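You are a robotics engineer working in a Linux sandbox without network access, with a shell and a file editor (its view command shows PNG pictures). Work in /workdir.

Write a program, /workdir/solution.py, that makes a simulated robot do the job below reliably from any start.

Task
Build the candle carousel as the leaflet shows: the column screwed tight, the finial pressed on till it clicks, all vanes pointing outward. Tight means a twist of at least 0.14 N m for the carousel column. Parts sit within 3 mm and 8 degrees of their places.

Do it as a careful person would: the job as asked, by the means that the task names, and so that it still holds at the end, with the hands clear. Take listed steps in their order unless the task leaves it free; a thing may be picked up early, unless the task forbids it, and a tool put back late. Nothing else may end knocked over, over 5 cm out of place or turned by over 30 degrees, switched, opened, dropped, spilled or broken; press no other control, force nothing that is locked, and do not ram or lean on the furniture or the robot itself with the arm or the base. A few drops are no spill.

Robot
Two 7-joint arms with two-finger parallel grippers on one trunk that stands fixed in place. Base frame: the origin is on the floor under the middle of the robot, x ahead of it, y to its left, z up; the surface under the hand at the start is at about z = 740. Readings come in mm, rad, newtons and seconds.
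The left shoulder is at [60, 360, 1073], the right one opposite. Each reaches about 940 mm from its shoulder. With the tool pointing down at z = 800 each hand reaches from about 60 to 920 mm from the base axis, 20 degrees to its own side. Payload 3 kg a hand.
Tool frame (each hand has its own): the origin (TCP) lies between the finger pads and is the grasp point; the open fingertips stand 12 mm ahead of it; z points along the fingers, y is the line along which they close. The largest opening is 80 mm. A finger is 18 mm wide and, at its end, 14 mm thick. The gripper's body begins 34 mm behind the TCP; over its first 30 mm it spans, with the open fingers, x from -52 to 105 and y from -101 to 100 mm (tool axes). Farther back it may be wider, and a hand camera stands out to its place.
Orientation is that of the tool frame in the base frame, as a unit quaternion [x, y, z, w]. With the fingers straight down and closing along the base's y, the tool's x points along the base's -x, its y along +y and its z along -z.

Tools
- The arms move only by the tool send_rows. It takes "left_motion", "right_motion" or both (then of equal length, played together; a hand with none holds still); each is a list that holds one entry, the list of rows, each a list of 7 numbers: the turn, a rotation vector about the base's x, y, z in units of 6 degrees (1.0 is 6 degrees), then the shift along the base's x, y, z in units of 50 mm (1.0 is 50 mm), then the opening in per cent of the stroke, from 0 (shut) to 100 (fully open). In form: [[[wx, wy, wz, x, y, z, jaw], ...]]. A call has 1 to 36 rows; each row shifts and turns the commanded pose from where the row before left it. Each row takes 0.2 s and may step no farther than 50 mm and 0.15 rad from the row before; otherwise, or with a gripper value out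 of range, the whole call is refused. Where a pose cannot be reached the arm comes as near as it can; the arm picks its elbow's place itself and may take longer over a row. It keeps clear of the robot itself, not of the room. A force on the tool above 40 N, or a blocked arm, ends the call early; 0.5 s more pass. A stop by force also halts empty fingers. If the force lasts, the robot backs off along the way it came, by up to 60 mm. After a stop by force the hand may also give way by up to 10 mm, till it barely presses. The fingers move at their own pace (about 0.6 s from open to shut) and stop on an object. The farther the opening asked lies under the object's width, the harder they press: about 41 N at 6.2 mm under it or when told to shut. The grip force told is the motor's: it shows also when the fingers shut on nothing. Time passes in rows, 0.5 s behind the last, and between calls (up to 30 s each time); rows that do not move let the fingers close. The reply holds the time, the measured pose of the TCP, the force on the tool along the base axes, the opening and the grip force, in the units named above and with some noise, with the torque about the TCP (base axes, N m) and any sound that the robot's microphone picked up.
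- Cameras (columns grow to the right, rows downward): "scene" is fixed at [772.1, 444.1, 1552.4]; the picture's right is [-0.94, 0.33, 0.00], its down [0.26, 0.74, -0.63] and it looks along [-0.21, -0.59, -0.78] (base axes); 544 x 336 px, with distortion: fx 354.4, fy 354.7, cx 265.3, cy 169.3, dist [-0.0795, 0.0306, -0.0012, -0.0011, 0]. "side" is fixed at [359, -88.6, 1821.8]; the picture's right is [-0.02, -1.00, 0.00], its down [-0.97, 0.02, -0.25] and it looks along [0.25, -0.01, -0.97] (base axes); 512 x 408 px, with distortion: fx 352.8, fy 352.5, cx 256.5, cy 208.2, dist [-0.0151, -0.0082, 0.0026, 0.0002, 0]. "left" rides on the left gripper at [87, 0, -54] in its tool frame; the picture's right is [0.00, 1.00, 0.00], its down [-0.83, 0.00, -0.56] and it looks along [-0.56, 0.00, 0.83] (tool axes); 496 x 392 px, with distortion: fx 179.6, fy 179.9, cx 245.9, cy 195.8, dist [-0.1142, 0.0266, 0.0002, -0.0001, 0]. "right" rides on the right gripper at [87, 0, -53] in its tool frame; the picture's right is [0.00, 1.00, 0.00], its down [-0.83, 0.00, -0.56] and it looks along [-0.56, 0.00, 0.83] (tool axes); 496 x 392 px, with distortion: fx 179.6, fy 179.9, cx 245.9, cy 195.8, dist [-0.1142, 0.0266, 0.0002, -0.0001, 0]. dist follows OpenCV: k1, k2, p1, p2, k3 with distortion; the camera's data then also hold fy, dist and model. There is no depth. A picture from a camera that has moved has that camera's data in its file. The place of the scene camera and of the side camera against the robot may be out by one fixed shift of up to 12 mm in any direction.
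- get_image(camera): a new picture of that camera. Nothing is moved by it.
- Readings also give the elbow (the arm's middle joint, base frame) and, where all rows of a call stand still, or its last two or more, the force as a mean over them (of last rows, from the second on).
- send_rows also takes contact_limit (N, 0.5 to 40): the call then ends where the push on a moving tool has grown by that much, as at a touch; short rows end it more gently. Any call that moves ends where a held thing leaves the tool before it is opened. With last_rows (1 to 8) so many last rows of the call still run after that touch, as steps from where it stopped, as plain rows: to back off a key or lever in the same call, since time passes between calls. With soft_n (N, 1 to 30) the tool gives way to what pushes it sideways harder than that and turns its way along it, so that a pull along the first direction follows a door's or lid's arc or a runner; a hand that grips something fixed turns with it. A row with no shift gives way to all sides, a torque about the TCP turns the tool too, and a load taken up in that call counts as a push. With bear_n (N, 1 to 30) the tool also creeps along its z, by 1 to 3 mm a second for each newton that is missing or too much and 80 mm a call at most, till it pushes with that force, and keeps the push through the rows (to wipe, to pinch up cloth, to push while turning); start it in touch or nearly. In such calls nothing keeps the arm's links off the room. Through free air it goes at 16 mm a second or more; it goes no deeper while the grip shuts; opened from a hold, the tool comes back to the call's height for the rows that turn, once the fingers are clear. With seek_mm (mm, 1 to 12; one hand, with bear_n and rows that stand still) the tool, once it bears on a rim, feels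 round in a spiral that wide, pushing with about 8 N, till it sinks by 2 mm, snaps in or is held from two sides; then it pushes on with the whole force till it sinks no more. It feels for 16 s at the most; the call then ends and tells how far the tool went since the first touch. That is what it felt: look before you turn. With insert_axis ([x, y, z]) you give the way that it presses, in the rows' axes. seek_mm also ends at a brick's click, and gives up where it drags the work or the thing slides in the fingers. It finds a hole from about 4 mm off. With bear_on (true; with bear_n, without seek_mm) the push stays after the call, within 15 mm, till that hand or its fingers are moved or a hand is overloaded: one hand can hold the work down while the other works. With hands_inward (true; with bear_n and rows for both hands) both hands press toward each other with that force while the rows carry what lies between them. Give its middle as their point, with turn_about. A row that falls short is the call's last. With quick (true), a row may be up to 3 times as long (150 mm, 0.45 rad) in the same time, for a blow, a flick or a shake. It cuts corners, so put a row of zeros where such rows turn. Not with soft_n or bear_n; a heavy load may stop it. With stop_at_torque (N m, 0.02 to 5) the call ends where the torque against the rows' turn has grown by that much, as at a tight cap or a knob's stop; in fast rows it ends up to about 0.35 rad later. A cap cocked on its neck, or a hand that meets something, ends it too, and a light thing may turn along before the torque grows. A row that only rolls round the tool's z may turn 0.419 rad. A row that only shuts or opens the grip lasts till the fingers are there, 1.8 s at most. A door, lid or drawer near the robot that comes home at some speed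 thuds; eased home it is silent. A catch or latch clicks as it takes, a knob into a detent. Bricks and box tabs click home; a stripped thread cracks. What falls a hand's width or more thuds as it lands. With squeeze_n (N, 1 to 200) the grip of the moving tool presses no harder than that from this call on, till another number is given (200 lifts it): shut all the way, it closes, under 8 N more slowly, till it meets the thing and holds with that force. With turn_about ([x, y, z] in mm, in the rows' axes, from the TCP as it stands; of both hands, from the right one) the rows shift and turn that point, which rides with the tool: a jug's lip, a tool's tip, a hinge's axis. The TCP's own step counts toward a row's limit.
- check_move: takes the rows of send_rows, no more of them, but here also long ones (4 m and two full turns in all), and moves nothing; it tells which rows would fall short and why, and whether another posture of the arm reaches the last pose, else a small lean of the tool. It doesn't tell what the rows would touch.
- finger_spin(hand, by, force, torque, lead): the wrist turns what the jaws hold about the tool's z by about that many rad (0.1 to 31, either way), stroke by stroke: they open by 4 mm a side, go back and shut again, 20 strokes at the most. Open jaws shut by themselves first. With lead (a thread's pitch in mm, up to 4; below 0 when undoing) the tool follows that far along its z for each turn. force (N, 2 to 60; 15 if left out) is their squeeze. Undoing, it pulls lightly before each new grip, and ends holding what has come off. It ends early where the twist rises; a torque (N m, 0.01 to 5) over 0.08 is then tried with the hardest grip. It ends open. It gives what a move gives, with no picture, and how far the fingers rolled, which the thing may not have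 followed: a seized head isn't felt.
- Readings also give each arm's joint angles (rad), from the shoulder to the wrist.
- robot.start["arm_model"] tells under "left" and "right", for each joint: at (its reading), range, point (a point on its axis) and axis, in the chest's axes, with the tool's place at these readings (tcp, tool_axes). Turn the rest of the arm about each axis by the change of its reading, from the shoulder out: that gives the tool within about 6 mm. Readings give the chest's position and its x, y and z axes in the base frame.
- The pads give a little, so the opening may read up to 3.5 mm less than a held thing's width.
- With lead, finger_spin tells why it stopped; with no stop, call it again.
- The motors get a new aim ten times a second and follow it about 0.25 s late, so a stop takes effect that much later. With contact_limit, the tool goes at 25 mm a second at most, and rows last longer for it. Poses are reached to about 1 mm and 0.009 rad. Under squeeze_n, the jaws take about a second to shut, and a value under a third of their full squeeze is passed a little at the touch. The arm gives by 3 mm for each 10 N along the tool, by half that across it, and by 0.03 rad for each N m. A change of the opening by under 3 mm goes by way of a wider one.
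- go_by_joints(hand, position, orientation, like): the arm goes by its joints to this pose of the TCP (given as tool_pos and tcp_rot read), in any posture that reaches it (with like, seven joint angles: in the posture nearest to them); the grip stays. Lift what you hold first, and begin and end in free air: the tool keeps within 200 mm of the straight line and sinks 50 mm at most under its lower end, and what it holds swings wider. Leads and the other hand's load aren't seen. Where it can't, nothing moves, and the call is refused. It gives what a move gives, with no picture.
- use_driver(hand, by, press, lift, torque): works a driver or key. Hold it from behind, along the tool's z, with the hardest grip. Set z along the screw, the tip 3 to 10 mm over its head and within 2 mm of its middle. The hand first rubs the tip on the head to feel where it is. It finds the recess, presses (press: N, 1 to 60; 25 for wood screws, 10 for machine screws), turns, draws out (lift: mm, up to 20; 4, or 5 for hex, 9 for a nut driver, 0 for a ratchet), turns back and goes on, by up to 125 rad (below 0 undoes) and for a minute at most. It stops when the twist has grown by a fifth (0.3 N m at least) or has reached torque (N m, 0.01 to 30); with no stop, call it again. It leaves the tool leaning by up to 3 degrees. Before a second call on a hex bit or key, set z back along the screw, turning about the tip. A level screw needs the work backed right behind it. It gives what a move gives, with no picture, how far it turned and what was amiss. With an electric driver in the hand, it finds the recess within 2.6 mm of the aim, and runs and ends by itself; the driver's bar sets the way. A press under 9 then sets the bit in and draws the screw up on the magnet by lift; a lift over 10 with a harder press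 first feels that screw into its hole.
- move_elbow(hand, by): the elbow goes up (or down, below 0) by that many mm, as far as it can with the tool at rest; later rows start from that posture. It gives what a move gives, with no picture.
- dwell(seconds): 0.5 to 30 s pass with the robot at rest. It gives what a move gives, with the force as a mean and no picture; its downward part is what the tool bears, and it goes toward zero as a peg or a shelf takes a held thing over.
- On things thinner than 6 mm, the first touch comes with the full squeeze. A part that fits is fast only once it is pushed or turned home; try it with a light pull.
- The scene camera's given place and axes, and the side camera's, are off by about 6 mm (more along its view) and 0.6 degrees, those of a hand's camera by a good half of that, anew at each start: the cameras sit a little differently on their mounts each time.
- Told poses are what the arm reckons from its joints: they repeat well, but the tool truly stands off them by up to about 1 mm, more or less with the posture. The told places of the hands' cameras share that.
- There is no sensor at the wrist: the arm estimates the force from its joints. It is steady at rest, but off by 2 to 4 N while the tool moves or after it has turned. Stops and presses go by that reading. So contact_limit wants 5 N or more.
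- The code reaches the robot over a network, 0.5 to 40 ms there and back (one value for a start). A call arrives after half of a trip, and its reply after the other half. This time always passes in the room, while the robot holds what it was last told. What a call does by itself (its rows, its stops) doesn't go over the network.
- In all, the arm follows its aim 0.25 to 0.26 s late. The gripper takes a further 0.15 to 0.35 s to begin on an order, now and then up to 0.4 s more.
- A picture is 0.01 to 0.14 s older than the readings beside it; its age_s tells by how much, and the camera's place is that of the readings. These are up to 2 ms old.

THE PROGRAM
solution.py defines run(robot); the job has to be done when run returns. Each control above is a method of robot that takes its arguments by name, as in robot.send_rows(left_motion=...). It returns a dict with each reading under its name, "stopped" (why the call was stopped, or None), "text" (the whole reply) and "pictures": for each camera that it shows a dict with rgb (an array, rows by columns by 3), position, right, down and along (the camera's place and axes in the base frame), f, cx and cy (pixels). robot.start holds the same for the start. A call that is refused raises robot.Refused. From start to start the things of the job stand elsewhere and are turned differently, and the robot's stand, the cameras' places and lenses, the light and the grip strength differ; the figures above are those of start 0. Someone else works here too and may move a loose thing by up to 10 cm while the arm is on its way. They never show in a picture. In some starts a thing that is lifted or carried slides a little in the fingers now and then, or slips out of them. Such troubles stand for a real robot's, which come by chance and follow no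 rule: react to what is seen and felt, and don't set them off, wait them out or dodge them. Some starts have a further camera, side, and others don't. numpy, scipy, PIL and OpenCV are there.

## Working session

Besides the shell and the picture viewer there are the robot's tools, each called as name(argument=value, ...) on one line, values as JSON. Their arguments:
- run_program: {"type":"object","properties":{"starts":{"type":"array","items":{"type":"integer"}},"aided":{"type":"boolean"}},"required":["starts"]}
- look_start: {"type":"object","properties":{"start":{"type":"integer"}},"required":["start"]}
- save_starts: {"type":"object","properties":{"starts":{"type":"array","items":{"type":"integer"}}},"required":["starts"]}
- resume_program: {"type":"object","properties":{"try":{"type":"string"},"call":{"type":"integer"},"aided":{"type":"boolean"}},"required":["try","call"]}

Start 0 reads:
clock: 0.0
left_tool_pos: [405.8, 58.6, 1079.8]
left_tcp_rot: [0.0, 1.0, 0.0, 0.0]
left_ft_force: [0.0, 0.0, 0.0]
left_wrist_torque: [0.0, 0.0, 0.0]
left_opening: 80.0
left_finger_force: 0.0
left_joint angles: [0.557, -0.276, 0.152, 2.346, 0.047, 1.07, 0.679]
left_elbow: [47.0, 353.0, 1398.9]
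right_tool_pos: [483.7, -403.8, 999.0]
right_tcp_rot: [0.0, 1.0, 0.0, -0.001]
right_ft_force: [0.0, 0.0, 0.0]
right_wrist_torque: [0.0, 0.0, 0.0]
right_opening: 80.0
right_finger_force: 0.2
right_joint angles: [-0.126, -0.267, 0.023, 2.564, 0.009, 0.846, -0.11]
right_elbow: [55.8, -357.9, 1399.9]
chest position: [0.1, -0.2, 1073.1]
chest axes: [[1.0, 0.0, 0.0], [0.0, 1.0, 0.0], [0.0, 0.0, 1.0]]
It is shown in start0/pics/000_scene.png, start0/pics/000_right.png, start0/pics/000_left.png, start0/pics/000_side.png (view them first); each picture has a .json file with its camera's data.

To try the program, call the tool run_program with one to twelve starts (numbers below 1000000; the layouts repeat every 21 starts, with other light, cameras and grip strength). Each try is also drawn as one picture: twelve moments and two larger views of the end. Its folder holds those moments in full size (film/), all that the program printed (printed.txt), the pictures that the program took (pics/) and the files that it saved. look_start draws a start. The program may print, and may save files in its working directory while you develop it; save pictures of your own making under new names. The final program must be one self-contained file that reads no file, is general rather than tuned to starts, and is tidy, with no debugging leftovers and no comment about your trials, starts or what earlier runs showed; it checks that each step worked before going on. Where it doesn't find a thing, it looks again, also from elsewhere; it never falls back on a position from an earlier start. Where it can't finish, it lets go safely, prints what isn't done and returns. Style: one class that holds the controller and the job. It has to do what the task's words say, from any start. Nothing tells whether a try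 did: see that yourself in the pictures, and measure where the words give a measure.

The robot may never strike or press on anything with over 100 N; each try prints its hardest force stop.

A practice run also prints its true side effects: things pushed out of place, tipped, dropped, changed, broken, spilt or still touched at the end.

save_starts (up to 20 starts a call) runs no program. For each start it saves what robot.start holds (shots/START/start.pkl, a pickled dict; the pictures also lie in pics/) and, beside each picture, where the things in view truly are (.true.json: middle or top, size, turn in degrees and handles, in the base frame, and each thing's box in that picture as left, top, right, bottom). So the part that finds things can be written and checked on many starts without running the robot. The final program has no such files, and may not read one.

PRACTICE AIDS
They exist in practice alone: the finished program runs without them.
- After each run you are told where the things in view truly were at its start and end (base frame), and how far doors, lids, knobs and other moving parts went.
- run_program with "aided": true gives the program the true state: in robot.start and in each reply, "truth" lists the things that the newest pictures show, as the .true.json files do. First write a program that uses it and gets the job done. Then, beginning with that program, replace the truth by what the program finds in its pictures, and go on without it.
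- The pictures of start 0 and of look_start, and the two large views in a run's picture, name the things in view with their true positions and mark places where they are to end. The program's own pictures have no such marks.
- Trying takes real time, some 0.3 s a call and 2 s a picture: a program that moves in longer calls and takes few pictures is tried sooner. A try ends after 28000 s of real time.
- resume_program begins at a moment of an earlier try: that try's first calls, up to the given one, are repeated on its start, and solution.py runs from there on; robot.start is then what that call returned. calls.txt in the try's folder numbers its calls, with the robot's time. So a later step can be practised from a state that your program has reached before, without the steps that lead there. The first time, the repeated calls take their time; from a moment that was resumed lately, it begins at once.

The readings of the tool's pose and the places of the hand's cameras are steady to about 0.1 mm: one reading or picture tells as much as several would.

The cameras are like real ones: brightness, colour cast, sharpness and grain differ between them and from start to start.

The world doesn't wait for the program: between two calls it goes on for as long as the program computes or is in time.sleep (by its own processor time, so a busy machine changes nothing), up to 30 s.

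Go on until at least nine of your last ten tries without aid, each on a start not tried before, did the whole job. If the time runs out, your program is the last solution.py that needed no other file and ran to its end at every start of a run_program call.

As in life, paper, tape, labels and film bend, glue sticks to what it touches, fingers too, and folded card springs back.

```bash
cd /workdir; ls -laR . | head -60; cat start0/pics/*.json; nproc; python3 -c "import cv2, scipy, numpy, sys; print(cv2.__version__, scipy.__version__, numpy.__version__, sys.version)"; pip list 2>/dev/null
```

```text
.:
total 16
drwxr-xr-x  4 agent agent 4096 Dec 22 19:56 .
drwxr-xr-x 22 root  root  4096 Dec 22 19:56 ..
drwxr-xr-x  2 agent agent 4096 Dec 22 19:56 pics
drwxr-xr-x  3 agent agent 4096 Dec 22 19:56 start0

./pics:
total 8
drwxr-xr-x 2 agent agent 4096 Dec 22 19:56 .
drwxr-xr-x 4 agent agent 4096 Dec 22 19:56 ..

./start0:
total 12
drwxr-xr-x 3 agent agent 4096 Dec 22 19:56 .
drwxr-xr-x 4 agent agent 4096 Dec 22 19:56 ..
drwxr-xr-x 2 agent agent 4096 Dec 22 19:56 pics

./start0/pics:
total 1152
drwxr-xr-x 2 agent agent   4096 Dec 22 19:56 .
drwxr-xr-x 3 agent agent   4096 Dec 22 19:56 ..
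-rw-r--r-- 1 agent agent    272 Jan  1  1970 000_left.json
-rw-r--r-- 1 agent agent 242546 Jan  1  1970 000_left.png
-rw-r--r-- 1 agent agent    274 Jan  1  1970 000_right.json
-rw-r--r-- 1 agent agent 315078 Jan  1  1970 000_right.png
-rw-r--r-- 1 agent agent    276 Jan  1  1970 000_scene.json
-rw-r--r-- 1 agent agent 307754 Jan  1  1970 000_scene.png
-rw-r--r-- 1 agent agent    275 Jan  1  1970 000_side.json
-rw-r--r-- 1 agent agent 278769 Jan  1  1970 000_side.png
{"position": [318.7, 58.7, 1133.5], "right": [-0.0005, 1.0, -0.0002], "down": [0.8266, 0.0005, 0.5628], "along": [0.5628, 0.0001, -0.8266], "f": 179.6, "cx": 245.9, "cy": 195.8, "fy": 179.9, "dist": [-0.1142, 0.0266, 0.0002, -0.0001, 0], "model": "radial", "age_s": 0.045}{"position": [397.8, -404.0, 1052.6], "right": [-0.0009, 1.0, -0.0001], "down": [0.8272, 0.0008, 0.5619], "along": [0.5619, 0.0004, -0.8272], "f": 179.6, "cx": 245.9, "cy": 195.8, "fy": 179.9, "dist": [-0.1142, 0.0266, 0.0002, -0.0001, 0], "model": "radial", "age_s": 0.039}{"position": [772.1, 444.1, 1552.4], "right": [-0.9442, 0.3294, 0.0], "down": [0.2568, 0.7361, -0.6262], "along": [-0.2063, -0.5913, -0.7796], "f": 354.4, "cx": 265.3, "cy": 169.3, "fy": 354.7, "dist": [-0.0795, 0.0306, -0.0012, -0.0011, 0], "model": "radial", "age_s": 0.085}{"position": [359.0, -88.6, 1821.8], "right": [-0.0234, -0.9997, 0.0], "down": [-0.969, 0.0227, -0.2462], "along": [0.2461, -0.0058, -0.9692], "f": 352.8, "cx": 256.5, "cy": 208.2, "fy": 352.5, "dist": [-0.0151, -0.0082, 0.0026, 0.0002, 0], "model": "radial", "age_s": 0.064}2
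4.12.0 1.16.1 2.3.5 3.13.15 (main, Aug  5 2026, 12:25:43) [GCC 15.3.0]
```

View /workdir/start0/pics/000_scene.png

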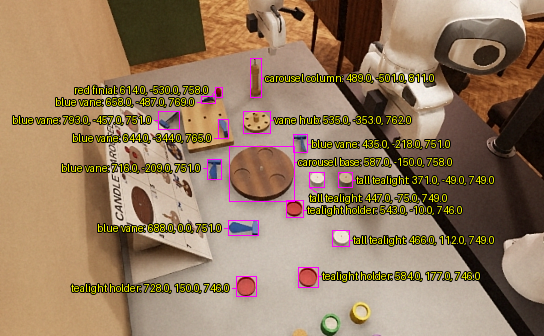

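View /workdir/start0/pics/000_side.png

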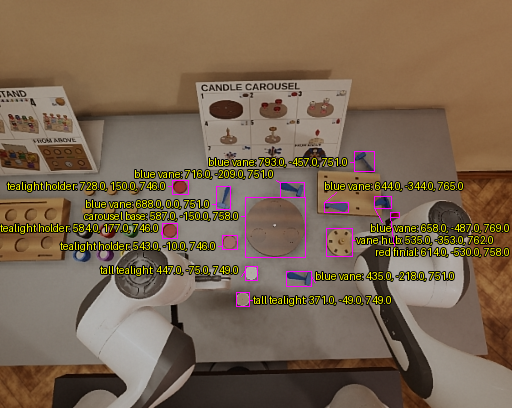

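View /workdir/start0/pics/000_left.png

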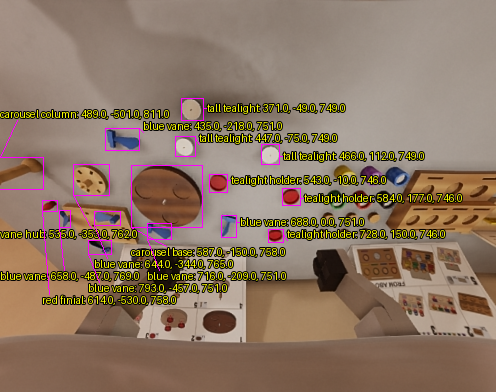

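View /workdir/start0/pics/000_right.png

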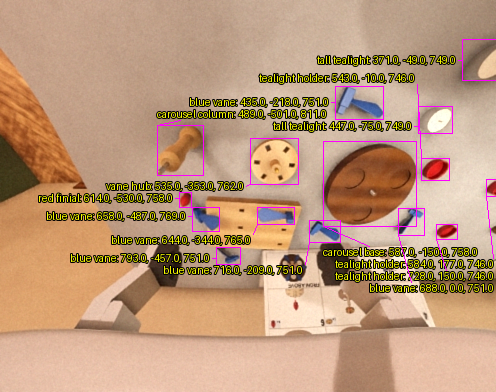

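save_starts(starts=[0,1,2,3,4,5,6,7,8,9,10,11,12,13,14,15,16,17,18,19])

```text
shots/0: start.pkl, pics/000_scene.true.json, pics/000_right.true.json, pics/000_left.true.json, pics/000_side.true.json
shots/1: start.pkl, pics/000_scene.true.json, pics/000_right.true.json, pics/000_left.true.json, pics/000_side.true.json
shots/2: start.pkl, pics/000_scene.true.json, pics/000_right.true.json, pics/000_left.true.json, pics/000_side.true.json
shots/3: start.pkl, pics/000_scene.true.json, pics/000_right.true.json, pics/000_left.true.json, pics/000_side.true.json
shots/4: start.pkl, pics/000_scene.true.json, pics/000_right.true.json, pics/000_left.true.json, pics/000_side.true.json
shots/5: start.pkl, pics/000_scene.true.json, pics/000_right.true.json, pics/000_left.true.json, pics/000_side.true.json
shots/6: start.pkl, pics/000_scene.true.json, pics/000_right.true.json, pics/000_left.true.json, pics/000_side.true.json
shots/7: start.pkl, pics/000_scene.true.json, pics/000_right.true.json, pics/000_left.true.json, pics/000_side.true.json
shots/8: start.pkl, pics/000_scene.true.json, pics/000_right.true.json, pics/000_left.true.json, pics/000_side.true.json
shots/9: start.pkl, pics/000_scene.true.json, pics/000_right.true.json, pics/000_left.true.json, pics/000_side.true.json
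shots/10: start.pkl, pics/000_scene.true.json, pics/000_right.true.json, pics/000_left.true.json, pics/000_side.true.json
shots/11: start.pkl, pics/000_scene.true.json, pics/000_right.true.json, pics/000_left.true.json, pics/000_side.true.json
shots/12: start.pkl, pics/000_scene.true.json, pics/000_right.true.json, pics/000_left.true.json, pics/000_side.true.json
shots/13: start.pkl, pics/000_scene.true.json, pics/000_right.true.json, pics/000_left.true.json, pics/000_side.true.json
shots/14: start.pkl, pics/000_scene.true.json, pics/000_right.true.json, pics/000_left.true.json, pics/000_side.true.json
shots/15: start.pkl, pics/000_scene.true.json, pics/000_right.true.json, pics/000_left.true.json, pics/000_side.true.json
shots/16: start.pkl, pics/000_scene.true.json, pics/000_right.true.json, pics/000_left.true.json, pics/000_side.true.json
shots/17: start.pkl, pics/000_scene.true.json, pics/000_right.true.json, pics/000_left.true.json, pics/000_side.true.json
shots/18: start.pkl, pics/000_scene.true.json, pics/000_right.true.json, pics/000_left.true.json, pics/000_side.true.json
shots/19: start.pkl, pics/000_scene.true.json, pics/000_right.true.json, pics/000_left.true.json, pics/000_side.true.json
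```

look_start(start=1)

```text
clock: 0.0
left_tool_pos: [674.5, 124.7, 1090.8]
left_tcp_rot: [0.0, 1.0, 0.0, 0.0]
left_ft_force: [0.0, 0.0, 0.0]
left_wrist_torque: [0.0, 0.0, 0.0]
left_opening: 79.9
left_finger_force: 0.1
left_joint angles: [0.335, 0.33, 0.035, 1.574, -0.012, 1.237, 0.374]
left_elbow: [229.0, 298.1, 1345.0]
right_tool_pos: [466.3, -378.0, 1007.6]
right_tcp_rot: [-0.001, 1.0, 0.0, 0.0]
right_ft_force: [0.0, 0.0, 0.0]
right_wrist_torque: [0.0, 0.0, 0.0]
right_opening: 79.9
right_finger_force: 0.1
right_joint angles: [-0.061, -0.344, 0.016, 2.613, 0.009, 0.871, -0.052]
right_elbow: [30.8, -357.2, 1397.9]
chest position: [-0.1, 0.1, 1072.9]
chest axes: [[1.0, 0.0, 0.0], [0.0, 1.0, 0.0], [0.0, 0.0, 1.0]]
pictures: runs/002_start1/pics/000_scene.png, runs/002_start1/pics/000_right.png, runs/002_start1/pics/000_left.png, runs/002_start1/pics/000_side.png
```

```bash
cd /workdir; ls shots/0 shots/0/pics; python3 -c "
import json
for c in ['scene','right']:
    d=json.load(open('shots/0/pics/000_%s.true.json'%c))
    print(type(d))
    if isinstance(d,dict):
        for k,v in d.items():
            if isinstance(v,list):
                for x in v: print(k,x)
            else: print(k,v)
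    else:
        for x in d: print(x)
    break
"
python3 -c "
import pickle
d=pickle.load(open('shots/0/start.pkl','rb'))
for k,v in d.items():
    if k=='pictures':
        for c,p in v.items(): print(c,{a:(b if a!='rgb' else (b.shape,b.dtype)) for a,b in p.items()})
    else: print(k,repr(v))
"
```

```text
shots/0:
pics
start.pkl

shots/0/pics:
000_left.json
000_left.png
000_left.true.json
000_right.json
000_right.png
000_right.true.json
000_scene.json
000_scene.png
000_scene.true.json
000_side.json
000_side.png
000_side.true.json
<class 'dict'>
time_s 0.0
things {'name': 'carousel base', 'centre': [587.0, -150.0, 758.0], 'size': [182.0, 182.0, 36.0], 'yaw': -90.0, 'tilt': 0, 'foot_top_z': [740.0, 776.0], 'box': [229, 146, 294, 201]}
things {'name': 'tealight holder', 'centre': [584.0, 177.0, 746.0], 'size': [44.0, 44.0, 13.0], 'yaw': -104.0, 'tilt': 0, 'foot_top_z': [740.0, 753.0], 'box': [298, 267, 318, 287]}
things {'name': 'tall tealight', 'centre': [466.0, 112.0, 749.0], 'size': [38.0, 38.0, 19.0], 'yaw': -79.0, 'tilt': 0, 'foot_top_z': [740.0, 759.0], 'box': [332, 230, 349, 246]}
things {'name': 'tealight holder', 'centre': [728.0, 150.0, 746.0], 'size': [44.0, 44.0, 13.0], 'yaw': -91.0, 'tilt': 0, 'foot_top_z': [740.0, 753.0], 'box': [236, 276, 256, 296]}
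things {'name': 'tall tealight', 'centre': [447.0, -75.0, 749.0], 'size': [38.0, 38.0, 19.0], 'yaw': -30.0, 'tilt': 0, 'foot_top_z': [740.0, 759.0], 'box': [309, 172, 324, 187]}
things {'name': 'tealight holder', 'centre': [543.0, -10.0, 746.0], 'size': [44.0, 44.0, 13.0], 'yaw': -67.0, 'tilt': 0, 'foot_top_z': [740.0, 753.0], 'box': [286, 200, 303, 217]}
things {'name': 'tall tealight', 'centre': [371.0, -49.0, 749.0], 'size': [38.0, 38.0, 19.0], 'yaw': -135.0, 'tilt': 0, 'foot_top_z': [740.0, 759.0], 'box': [338, 172, 352, 187]}
things {'name': 'vane hub', 'centre': [535.0, -353.0, 762.0], 'size': [83.0, 83.0, 44.0], 'yaw': -155.0, 'tilt': 0, 'foot_top_z': [740.0, 784.0], 'box': [243, 111, 270, 133]}
things {'name': 'blue vane', 'centre': [644.0, -344.0, 765.0], 'size': [75.0, 27.0, 40.0], 'yaw': -94.0, 'tilt': 2, 'foot_top_z': [743.0, 787.0], 'box': [218, 119, 228, 138]}
things {'name': 'blue vane', 'centre': [716.0, -209.0, 751.0], 'size': [75.0, 27.0, 40.0], 'yaw': 69.0, 'tilt': 90, 'foot_top_z': [732.0, 769.0], 'box': [207, 159, 221, 179]}
things {'name': 'blue vane', 'centre': [688.0, 0.0, 751.0], 'size': [75.0, 27.0, 40.0], 'yaw': -19.0, 'tilt': 90, 'foot_top_z': [732.0, 769.0], 'box': [228, 220, 258, 235]}
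things {'name': 'blue vane', 'centre': [658.0, -487.0, 769.0], 'size': [75.0, 27.0, 40.0], 'yaw': 98.0, 'tilt': 90, 'foot_top_z': [734.0, 803.0], 'box': [201, 96, 215, 103]}
things {'name': 'blue vane', 'centre': [435.0, -218.0, 751.0], 'size': [75.0, 27.0, 40.0], 'yaw': 75.0, 'tilt': 90, 'foot_top_z': [732.0, 769.0], 'box': [293, 134, 307, 152]}
things {'name': 'blue vane', 'centre': [793.0, -457.0, 751.0], 'size': [75.0, 27.0, 40.0], 'yaw': -150.0, 'tilt': 90, 'foot_top_z': [732.0, 769.0], 'box': [158, 111, 179, 129]}
things {'name': 'carousel column', 'centre': [489.0, -501.0, 811.0], 'size': [38.0, 38.0, 141.0], 'yaw': -19.0, 'tilt': 0, 'foot_top_z': [740.0, 881.0], 'box': [250, 58, 261, 97]}
things {'name': 'red finial', 'centre': [614.0, -530.0, 758.0], 'size': [21.0, 21.0, 37.0], 'yaw': 167.0, 'tilt': 0, 'foot_top_z': [740.0, 777.0], 'box': [215, 87, 222, 97]}
stopped None
text 'clock: 0.0\nleft_tool_pos: [405.8, 58.6, 1079.8]\nleft_tcp_rot: [0.0, 1.0, 0.0, 0.0]\nleft_ft_force: [0.0, 0.0, 0.0]\nleft_wrist_torque: [0.0, 0.0, 0.0]\nleft_opening: 80.0\nleft_finger_force: 0.0\nleft_joint angles: [0.557, -0.276, 0.152, 2.346, 0.047, 1.07, 0.679]\nleft_elbow: [47.0, 353.0, 1398.9]\nright_tool_pos: [483.7, -403.8, 999.0]\nright_tcp_rot: [0.0, 1.0, 0.0, -0.001]\nright_ft_force: [0.0, 0.0, 0.0]\nright_wrist_torque: [0.0, 0.0, 0.0]\nright_opening: 80.0\nright_finger_force: 0.2\nright_joint angles: [-0.126, -0.267, 0.023, 2.564, 0.009, 0.846, -0.11]\nright_elbow: [55.8, -357.9, 1399.9]\nchest position: [0.1, -0.2, 1073.1]\nchest axes: [[1.0, 0.0, 0.0], [0.0, 1.0, 0.0], [0.0, 0.0, 1.0]]'
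clock 0.0
left_tool_pos [405.8, 58.6, 1079.8]
left_tcp_rot [0.0, 1.0, 0.0, 0.0]
left_ft_force [0.0, 0.0, 0.0]
left_wrist_torque [0.0, 0.0, 0.0]
left_opening 80.0
left_finger_force 0.0
left_joint angles [0.557, -0.276, 0.152, 2.346, 0.047, 1.07, 0.679]
left_elbow [47.0, 353.0, 1398.9]
right_tool_pos [483.7, -403.8, 999.0]
right_tcp_rot [0.0, 1.0, 0.0, -0.001]
right_ft_force [0.0, 0.0, 0.0]
right_wrist_torque [0.0, 0.0, 0.0]
right_opening 80.0
right_finger_force 0.2
right_joint angles [-0.126, -0.267, 0.023, 2.564, 0.009, 0.846, -0.11]
right_elbow [55.8, -357.9, 1399.9]
chest position [0.1, -0.2, 1073.1]
chest axes [[1.0, 0.0, 0.0], [0.0, 1.0, 0.0], [0.0, 0.0, 1.0]]
scene {'position': array([ 772.1,  444.1, 1552.4]), 'right': array([-0.9442,  0.3294,  0.    ]), 'down': array([ 0.2568,  0.7361, -0.6262]), 'along': array([-0.2063, -0.5913, -0.7796]), 'f': 354.4, 'cx': 265.3, 'cy': 169.3, 'fy': 354.7, 'dist': array([-0.0795,  0.0306, -0.0012, -0.0011,  0.    ]), 'model': 'radial', 'age_s': 0.085, 'rgb': ((336, 544, 3), dtype('uint8'))}
right {'position': array([ 397.8, -404. , 1052.6]), 'right': array([-9.e-04,  1.e+00, -1.e-04]), 'down': array([8.272e-01, 8.000e-04, 5.619e-01]), 'along': array([ 5.619e-01,  4.000e-04, -8.272e-01]), 'f': 179.6, 'cx': 245.9, 'cy': 195.8, 'fy': 179.9, 'dist': array([-1.142e-01,  2.660e-02,  2.000e-04, -1.000e-04,  0.000e+00]), 'model': 'radial', 'age_s': 0.039, 'rgb': ((392, 496, 3), dtype('uint8'))}
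left {'position': array([ 318.7,   58.7, 1133.5]), 'right': array([-5.e-04,  1.e+00, -2.e-04]), 'down': array([8.266e-01, 5.000e-04, 5.628e-01]), 'along': array([ 5.628e-01,  1.000e-04, -8.266e-01]), 'f': 179.6, 'cx': 245.9, 'cy': 195.8, 'fy': 179.9, 'dist': array([-1.142e-01,  2.660e-02,  2.000e-04, -1.000e-04,  0.000e+00]), 'model': 'radial', 'age_s': 0.045, 'rgb': ((392, 496, 3), dtype('uint8'))}
side {'position': array([ 359. ,  -88.6, 1821.8]), 'right': array([-0.0234, -0.9997,  0.    ]), 'down': array([-0.969 ,  0.0227, -0.2462]), 'along': array([ 0.2461, -0.0058, -0.9692]), 'f': 352.8, 'cx': 256.5, 'cy': 208.2, 'fy': 352.5, 'dist': array([-0.0151, -0.0082,  0.0026,  0.0002,  0.    ]), 'model': 'radial', 'age_s': 0.064, 'rgb': ((408, 512, 3), dtype('uint8'))}
arm_model {'left': {'at': [0.55641, -0.27541, 0.15132, 2.34537, 0.0466, 1.06936, 0.67981], 'range': [[-2.86234, 2.86234], [-1.72788, 1.72788], [-2.86234, 2.86234], [0.10472, 3.03687], [-2.86234, 2.86234], [-0.57596, 3.12414], [-3.64774, 2.07694]], 'point': [[60.0, 360.0, 0.0], [60.0, 360.0, 0.0], [-13.0, 405.4, 304.1], [47.1, 353.4, 326.3], [337.4, 113.9, 213.8], [337.4, 113.9, 213.8], [405.8, 58.6, 106.8]], 'axis': [[0.0, 0.0, -1.0], [0.5282, 0.8491, 0.0], [0.2309, -0.1436, -0.9623], [0.6453, 0.7629, 0.041], [-0.682, 0.551, 0.4809], [0.6285, 0.7778, 0.0002], [0.0001, -0.0003, 1.0]], 'slides': [False, False, False, False, False, False, False], 'tcp': [405.8, 58.6, 6.8], 'tool_axes': [[-1.0, -0.0001, 0.0001], [-0.0001, 1.0, 0.0003], [-0.0001, 0.0003, -1.0]]}, 'right': {'at': [-0.12636, -0.26704, 0.02339, 2.56406, 0.00855, 0.84579, -0.11013], 'range': [[-2.86234, 2.86234], [-1.72788, 1.72788], [-2.86234, 2.86234], [0.10472, 3.03687], [-2.86234, 2.86234], [-0.57596, 3.12414], [-3.64774, 2.07694]], 'point': [[60.0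, -360.0, 0.0], [60.0, -360.0, 0.0], [-22.7, -349.5, 304.8], [56.5, -357.6, 326.6], [396.4, -394.3, 133.2], [396.4, -394.3, 133.2], [483.7, -403.9, 26.1]], 'axis': [[0.0, 0.0, 1.0], [0.1261, 0.992, 0.0], [-0.2617, 0.0333, 0.9646], [0.1038, 0.9946, -0.0061], [0.7432, -0.0816, -0.6641], [0.1094, 0.994, 0.0003], [-0.0013, 0.0004, -1.0]], 'slides': [False, False, False, False, False, False, False], 'tcp': [483.6, -403.8, -73.9], 'tool_axes': [[-1.0, -0.0004, 0.0013], [-0.0004, 1.0, 0.0004], [-0.0013, 0.0004, -1.0]]}}
```

```bash
cd /workdir; mkdir -p v; python3 -c "
from PIL import Image
for c in ['scene','side','right','left']:
    im=Image.open('shots/0/pics/000_%s.png'%c); im=im.resize((im.width*3,im.height*3),Image.BICUBIC); im.save('v/s0_%s.png'%c)
"
```

```text
(no output)
```

View /workdir/v/s0_side.png

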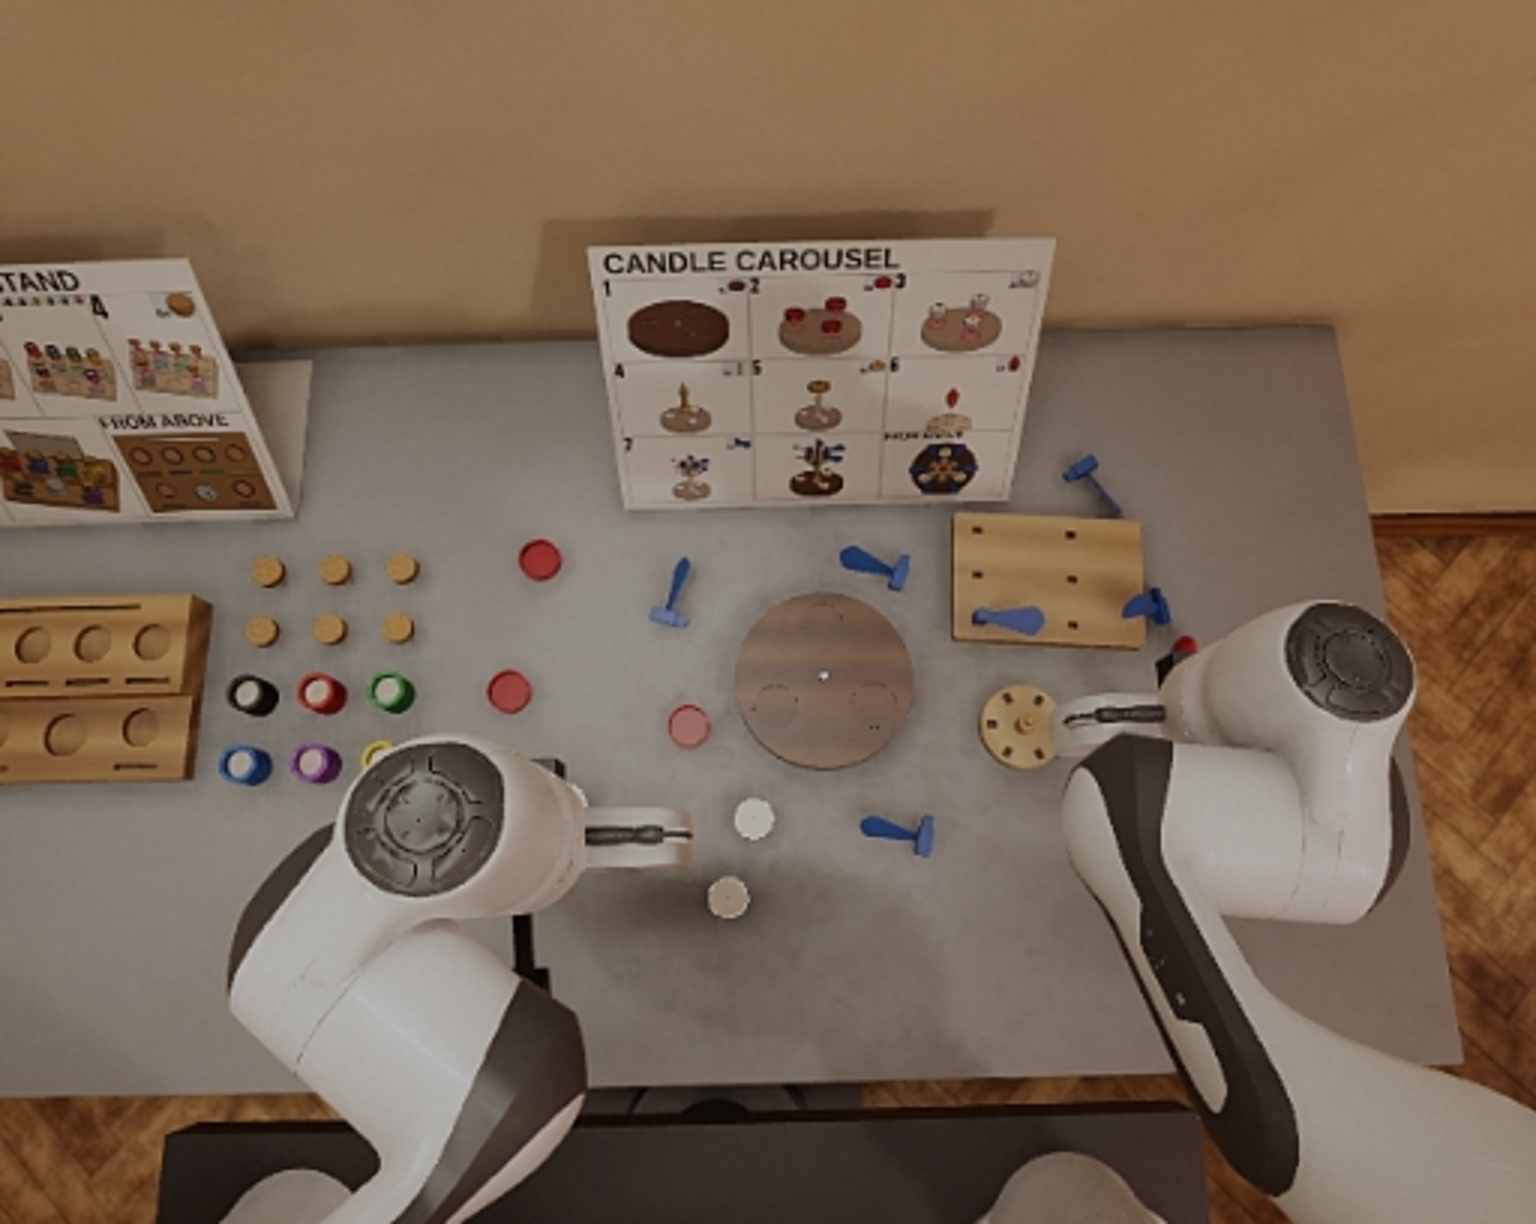

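View /workdir/v/s0_scene.png

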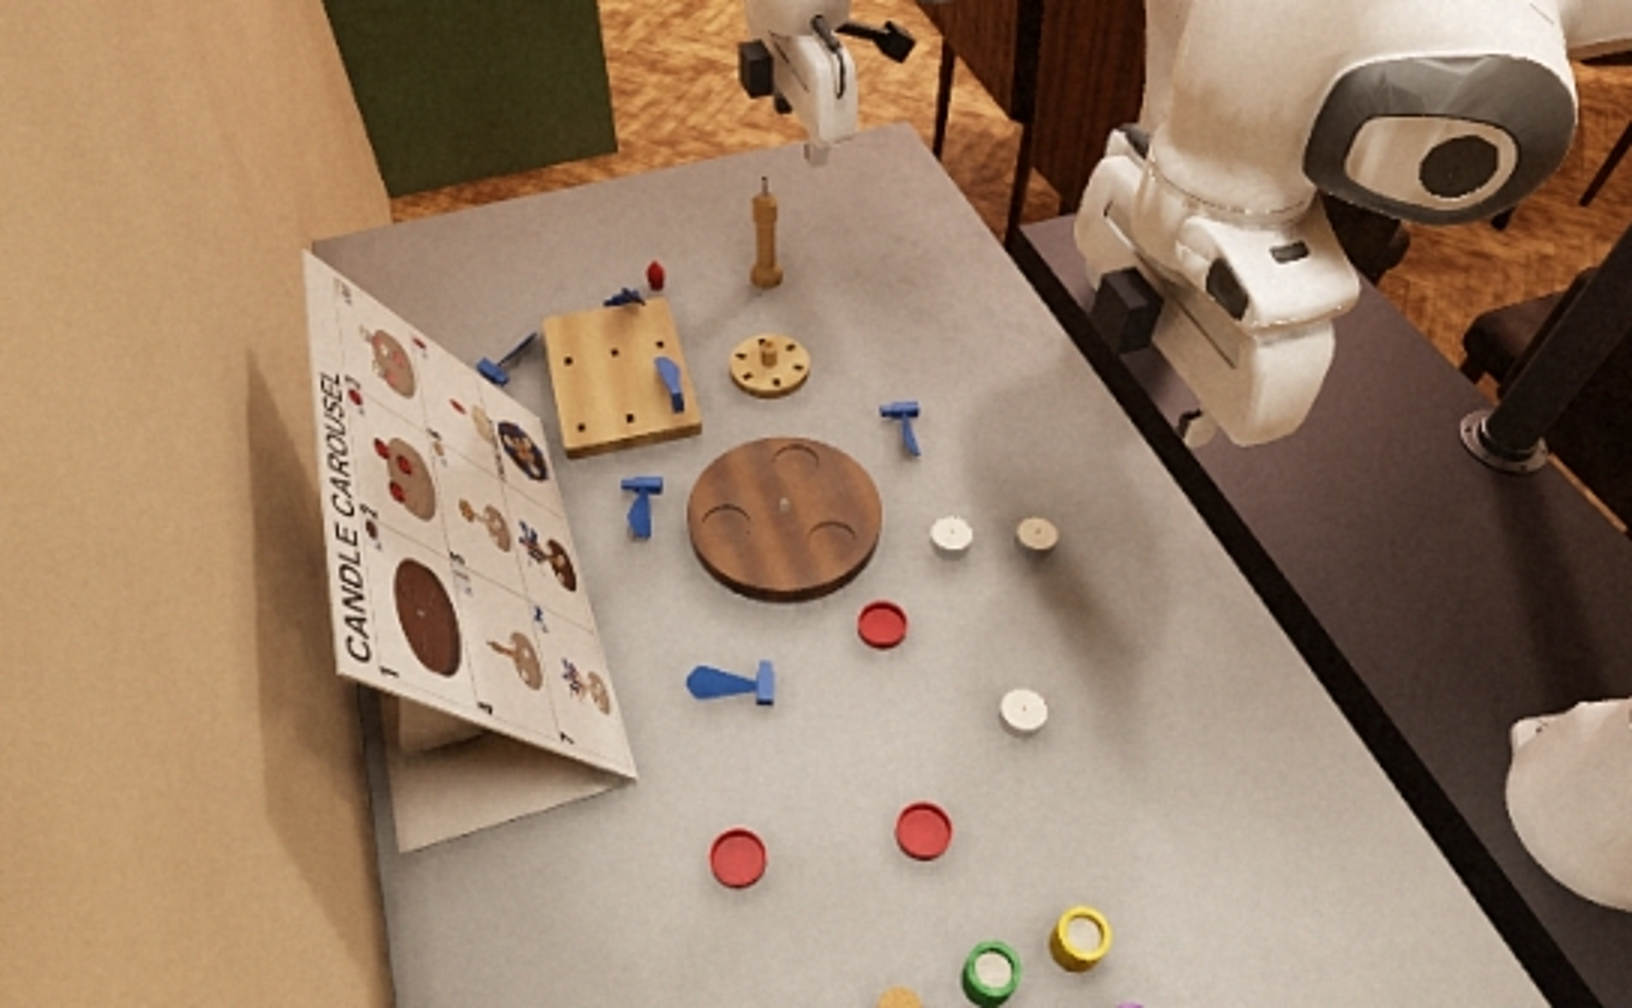

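save_starts(starts=[20,21,22,23,24,25,26,27,28,29,30,31,32,33,34,35,36,37,38,39])

```text
shots/20: start.pkl, pics/000_scene.true.json, pics/000_right.true.json, pics/000_left.true.json, pics/000_side.true.json
shots/21: start.pkl, pics/000_scene.true.json, pics/000_right.true.json, pics/000_left.true.json, pics/000_side.true.json
shots/22: start.pkl, pics/000_scene.true.json, pics/000_right.true.json, pics/000_left.true.json, pics/000_side.true.json
shots/23: start.pkl, pics/000_scene.true.json, pics/000_right.true.json, pics/000_left.true.json, pics/000_side.true.json
shots/24: start.pkl, pics/000_scene.true.json, pics/000_right.true.json, pics/000_left.true.json, pics/000_side.true.json
shots/25: start.pkl, pics/000_scene.true.json, pics/000_right.true.json, pics/000_left.true.json, pics/000_side.true.json
shots/26: start.pkl, pics/000_scene.true.json, pics/000_right.true.json, pics/000_left.true.json, pics/000_side.true.json
shots/27: start.pkl, pics/000_scene.true.json, pics/000_right.true.json, pics/000_left.true.json, pics/000_side.true.json
shots/28: start.pkl, pics/000_scene.true.json, pics/000_right.true.json, pics/000_left.true.json, pics/000_side.true.json
shots/29: start.pkl, pics/000_scene.true.json, pics/000_right.true.json, pics/000_left.true.json, pics/000_side.true.json
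shots/30: start.pkl, pics/000_scene.true.json, pics/000_right.true.json, pics/000_left.true.json, pics/000_side.true.json
shots/31: start.pkl, pics/000_scene.true.json, pics/000_right.true.json, pics/000_left.true.json, pics/000_side.true.json
shots/32: start.pkl, pics/000_scene.true.json, pics/000_right.true.json, pics/000_left.true.json, pics/000_side.true.json
shots/33: start.pkl, pics/000_scene.true.json, pics/000_right.true.json, pics/000_left.true.json, pics/000_side.true.json
shots/34: start.pkl, pics/000_scene.true.json, pics/000_right.true.json, pics/000_left.true.json, pics/000_side.true.json
shots/35: start.pkl, pics/000_scene.true.json, pics/000_right.true.json, pics/000_left.true.json, pics/000_side.true.json
shots/36: start.pkl, pics/000_scene.true.json, pics/000_right.true.json, pics/000_left.true.json, pics/000_side.true.json
shots/37: start.pkl, pics/000_scene.true.json, pics/000_right.true.json, pics/000_left.true.json, pics/000_side.true.json
shots/38: start.pkl, pics/000_scene.true.json, pics/000_right.true.json, pics/000_left.true.json, pics/000_side.true.json
shots/39: start.pkl, pics/000_scene.true.json, pics/000_right.true.json, pics/000_left.true.json, pics/000_side.true.json
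```

```bash
cd /workdir; cat > lib_truth.py <<'E'
import json,glob,pickle,numpy as np
def truth(s):
    out={}
    for f in glob.glob(f'/workdir/shots/{s}/pics/*.true.json'):
        for t in json.load(open(f))['things']:
            out[(t['name'],tuple(t.get('centre',t.get('top'))))]=t
    return [out[k] for k in sorted(out)]
def start(s): return pickle.load(open(f'/workdir/shots/{s}/start.pkl','rb'))
E
python3 -c "
from lib_truth import *
for s in range(20):
    T=truth(s); st=start(s)
    print('---',s,list(st['pictures']),len(T), 'chest',st['chest position'])
    import collections
    g=collections.defaultdict(list)
    for t in T: g[t['name']].append(t)
    for n,l in g.items():
        print('  ',n[-8:],' '.join('(%d,%d,%d|%s)'%(*t['centre'],('y%d t%d'%(t['yaw'],t['tilt']) if n in('blue vane','carousel base') or t['tilt'] else '')) for t in l), set(tuple(t['size']) for t in l) if s<2 else '')
" | head -150
```

```text
--- 0 ['scene', 'right', 'left', 'side'] 16 chest [0.1, -0.2, 1073.1]
   lue vane (435,-218,751|y75 t90) (644,-344,765|y-94 t2) (658,-487,769|y98 t90) (688,0,751|y-19 t90) (716,-209,751|y69 t90) (793,-457,751|y-150 t90) {(75.0, 27.0, 40.0)}
   sel base (587,-150,758|y-90 t0) {(182.0, 182.0, 36.0)}
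   l column (489,-501,811|) {(38.0, 38.0, 141.0)}
   d finial (614,-530,758|) {(21.0, 21.0, 37.0)}
   tealight (371,-49,749|) (447,-75,749|) (466,112,749|) {(38.0, 38.0, 19.0)}
   t holder (543,-10,746|) (584,177,746|) (728,150,746|) {(44.0, 44.0, 13.0)}
   vane hub (535,-353,762|) {(83.0, 83.0, 44.0)}
--- 1 ['scene', 'right', 'left', 'side'] 16 chest [-0.1, 0.1, 1072.9]
   lue vane (536,-304,751|y150 t90) (610,-430,751|y106 t90) (664,-546,751|y113 t90) (771,-257,751|y178 t90) (774,-543,751|y40 t90) (774,-192,751|y39 t90) {(75.0, 27.0, 40.0)}
   sel base (637,-150,758|y-90 t0) {(182.0, 182.0, 36.0)}
   l column (485,-523,811|) {(38.0, 38.0, 141.0)}
   d finial (597,-581,758|) {(21.0, 21.0, 37.0)}
   tealight (552,130,749|) (758,158,749|) (759,16,749|) {(38.0, 38.0, 19.0)}
   t holder (472,63,746|) (598,0,746|) (687,88,746|) {(44.0, 44.0, 13.0)}
   vane hub (398,-229,762|) {(83.0, 83.0, 44.0)}
--- 2 ['scene', 'right', 'left', 'side'] 16 chest [0.0, 0.2, 1072.8]
   lue vane (482,-265,751|y-148 t90) (559,-531,751|y-2 t90) (671,-514,751|y80 t90) (816,-382,765|y-90 t2) (832,-617,751|y-69 t90) (900,-456,751|y-12 t90) 
   sel base (654,-204,758|y-88 t0) 
   l column (457,-524,811|) 
   d finial (660,-360,758|) 
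   tealight (728,141,749|) (736,-47,749|) (822,-115,749|) 
   t holder (491,71,746|) (580,-21,746|) (809,-276,746|) 
   vane hub (540,-434,762|) 
--- 3 ['scene', 'right', 'left', 'side'] 16 chest [0.1, 0.1, 1073.1]
   lue vane (430,-487,751|y1 t90) (594,-527,751|y35 t90) (600,38,751|y16 t90) (646,-327,765|y-91 t2) (696,-328,765|y-91 t2) (837,-419,751|y90 t90) 
   sel base (587,-150,758|y-90 t0) 
   l column (387,-370,811|) 
   d finial (494,-383,758|) 
   tealight (393,-193,749|) (627,105,749|) (737,-103,749|) 
   t holder (405,118,746|) (597,212,746|) (698,26,746|) 
   vane hub (428,-282,762|) 
--- 4 ['scene', 'right', 'left', 'side'] 16 chest [-0.2, -0.2, 1073.1]
   lue vane (429,-525,751|y146 t90) (536,-666,751|y-179 t90) (804,-635,751|y-102 t90) (814,-499,765|y-88 t2) (828,-336,751|y-32 t90) (928,-472,751|y-22 t90) 
   sel base (687,-200,758|y-90 t0) 
   l column (533,-347,811|) 
   d finial (472,-366,758|) 
   tealight (716,-32,749|) (737,98,749|) (818,-116,749|) 
   t holder (494,-228,746|) (528,-136,746|) (597,35,746|) 
   vane hub (627,-365,762|) 
--- 5 ['scene', 'right', 'left', 'side'] 16 chest [0.0, 0.1, 1073.1]
   lue vane (524,-495,751|y57 t90) (569,-609,751|y-170 t90) (644,-504,766|y-38 t90) (662,-643,751|y136 t90) (776,-335,751|y57 t90) (873,-587,751|y-134 t90) 
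   sel base (640,-269,758|y-91 t0) 
   l column (543,-677,811|) 
   d finial (531,-391,758|) 
   tealight (442,-227,749|) (607,55,749|) (766,22,749|) 
   t holder (629,-63,746|) (710,-96,746|) (783,-128,746|) 
   vane hub (520,-88,762|) 
--- 6 ['scene', 'right', 'left', 'side'] 16 chest [0.1, 0.0, 1073.0]
   lue vane (554,-416,751|y152 t90) (567,-618,751|y179 t90) (716,-523,761|y97 t90) (720,-246,751|y142 t90) (767,-69,751|y-74 t90) (779,-431,758|y160 t43) 
   sel base (574,-138,758|y175 t0) 
   l column (623,-542,811|) 
   d finial (562,-490,758|) 
   tealight (580,203,749|) (744,212,749|) (749,20,749|) 
   t holder (485,17,746|) (582,124,746|) (601,22,746|) 
   vane hub (488,-298,762|) 
--- 7 ['scene', 'right', 'left', 'side'] 16 chest [0.1, -0.0, 1072.9]
   lue vane (366,-377,751|y130 t90) (442,-254,751|y103 t90) (682,-698,751|y-27 t90) (713,-458,765|y-94 t2) (738,-384,749|y168 t56) (869,-537,751|y39 t90) 
   sel base (632,-201,758|y-96 t0) 
   l column (361,-468,811|) 
   d finial (605,-569,758|) 
   tealight (497,-28,749|) (629,85,749|) (781,-189,749|) 
   t holder (390,-99,746|) (735,54,746|) (777,-40,746|) 
   vane hub (571,-428,762|) 
--- 8 ['scene', 'right', 'left', 'side'] 16 chest [-0.1, -0.1, 1073.1]
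   lue vane (623,-399,751|y-138 t90) (628,-565,751|y-92 t90) (653,-166,751|y-95 t90) (697,-585,751|y66 t90) (813,-475,757|y46 t43) (925,-497,751|y-52 t90) 
   sel base (774,-52,758|y176 t0) 
   l column (430,-222,811|) 
   d finial (499,-364,758|) 
   tealight (529,191,749|) (636,45,749|) (688,192,749|) 
   t holder (506,-130,746|) (530,15,746|) (830,92,746|) 
   vane hub (619,-285,762|) 
--- 9 ['scene', 'right', 'left', 'side'] 16 chest [0.1, 0.1, 1073.1]
   lue vane (394,-242,751|y-176 t90) (530,-407,751|y-50 t90) (539,-532,751|y-171 t90) (604,-286,751|y169 t90) (628,-551,751|y132 t90) (832,-458,751|y-12 t90) 
   sel base (587,-150,758|y-90 t0) 
   l column (440,-521,811|) 
   d finial (716,-177,758|) 
   tealight (551,-12,749|) (634,-4,749|) (725,16,749|) 
   t holder (396,-148,746|) (479,-13,746|) (516,151,746|) 
   vane hub (392,-380,762|) 
--- 10 ['scene', 'right', 'left', 'side'] 16 chest [0.1, 0.0, 1073.0]
   lue vane (383,-445,751|y147 t90) (410,-548,751|y63 t90) (591,-389,751|y77 t90) (656,-626,751|y-125 t90) (712,-218,751|y96 t90) (833,-525,751|y-1 t90) 
   sel base (590,-205,758|y-86 t0) 
   l column (453,-328,811|) 
   d finial (491,-416,758|) 
   tealight (383,118,749|) (507,175,749|) (730,-100,749|) 
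   t holder (462,-69,746|) (558,27,746|) (659,-6,746|) 
   vane hub (395,-199,762|) 
--- 11 ['scene', 'right', 'left', 'side'] 16 chest [0.1, 0.1, 1073.1]
   lue vane (402,-311,751|y-105 t90) (404,-493,751|y-119 t90) (466,-579,751|y-108 t90) (606,-558,761|y41 t90) (747,-329,757|y101 t41) (753,-242,751|y-74 t90) 
   sel base (594,-188,758|y-94 t0) 
   l column (409,-394,811|) 
   d finial (464,-113,758|) 
   tealight (374,-110,749|) (510,-10,749|) (731,-109,749|) 
   t holder (372,46,746|) (605,16,746|) (651,99,746|) 
   vane hub (521,-408,762|) 
--- 12 ['scene', 'right', 'left', 'side'] 16 chest [-0.0, -0.0, 1072.8]
   lue vane (391,-297,751|y-155 t90) (505,-344,751|y136 t90) (661,-540,751|y-49 t90) (772,-341,765|y-90 t2) (815,-135,751|y-130 t90) (920,-494,751|y-126 t90) 
   sel base (652,-123,758|y-92 t0) 
   l column (570,-464,811|) 
   d finial (563,-530,758|) 
   tealight (740,205,749|) (744,26,749|) (816,-11,749|) 
   t holder (480,-110,746|) (600,20,746|) (864,92,746|) 
   vane hub (623,-298,762|) 
--- 13 ['scene', 'right', 'left', 'side'] 16 chest [0.2, -0.1, 1073.0]
   lue vane (580,-558,751|y68 t90) (604,-269,751|y-1 t90) (672,-341,765|y-90 t2) (682,-554,751|y29 t90) (761,-301,751|y92 t90) (820,-474,751|y-29 t90) 
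   sel base (575,-144,758|y-85 t0) 
   l column (503,-509,811|) 
   d finial (513,-354,758|) 
   tealight (535,40,749|) (739,-31,749|) (817,176,749|) 
   t holder (396,-87,746|) (440,-252,746|) (605,27,746|) 
   vane hub (421,-345,762|) 
--- 14 ['scene', 'right', 'left', 'side'] 16 chest [-0.1, -0.1, 1073.1]
   lue vane (321,-464,751|y-171 t90) (424,-571,751|y-32 t90) (554,-502,751|y73 t90) (631,-635,751|y-140 t90) (683,-236,751|y-107 t90) (758,-217,751|y-95 t90) 
   sel base (509,-170,758|y-8 t0) 
   l column (413,-373,811|) 
   d finial (729,-621,758|) 
   tealight (521,14,749|) (633,-18,749|) (712,-114,749|) 
   t holder (445,39,746|) (585,93,746|) (795,123,746|) 
   vane hub (534,-392,762|) 
--- 15 ['scene', 'right', 'left', 'side'] 16 chest [-0.1, -0.1, 1073.2]
   lue vane (398,-301,751|y144 t90) (531,-408,751|y111 t90) (541,-631,751|y99 t90) (600,-529,751|y99 t90) (667,-634,751|y-11 t90) (753,-525,767|y161 t90) 
   sel base (607,-179,758|y-74 t0) 
   l column (471,-516,811|) 
   d finial (812,-466,758|) 
   tealight (476,127,749|) (667,-10,749|) (724,81,749|) 
   t holder (365,-89,746|) (591,15,746|) (612,166,746|) 
   vane hub (335,-462,762|) 
--- 16 ['scene', 'right', 'left', 'side'] 16 chest [0.1, 0.1, 1073.1]
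   lue vane (369,-442,751|y165 t90) (450,-128,751|y-171 t90) (554,-545,751|y-151 t90) (670,-263,751|y-8 t90) (854,-533,751|y-74 t90) (855,-429,751|y-110 t90) 
   sel base (648,-134,758|y-88 t0) 
   l column (568,-319,811|) 
   d finial (691,-603,758|) 
   tealight (552,23,749|) (582,93,749|) (785,-16,749|) 
   t holder (569,202,746|) (693,151,746|) (702,9,746|) 
   vane hub (461,-342,762|) 
--- 17 ['scene', 'right', 'left', 'side'] 16 chest [-0.1, 0.1, 1072.9]
   lue vane (457,-422,751|y-40 t90) (522,-626,751|y-93 t90) (526,-545,751|y168 t90) (655,-519,765|y114 t90) (713,-268,751|y65 t90) (713,-34,751|y-94 t90) 
   sel base (583,-195,758|y-90 t0) 
   l column (512,-352,811|) 
   d finial (397,-561,758|) 
   tealight (451,38,749|) (610,61,749|) (730,48,749|) 
   t holder (633,-61,746|) (652,137,746|) (730,-165,746|) 
   vane hub (403,-328,762|) 
--- 18 ['scene', 'right', 'left', 'side'] 16 chest [-0.1, -0.2, 1072.8]
   lue vane (508,-292,751|y-33 t90) (545,-452,751|y167 t90) (636,-584,751|y109 t90) (753,-600,763|y23 t90) (773,-323,751|y89 t90) (882,-510,751|y-44 t90) 
   sel base (663,-253,758|y-90 t0) 
   l column (576,-503,811|) 
   d finial (469,-449,758|) 
   tealight (387,-186,749|) (502,-159,749|) (676,-89,749|) 
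```

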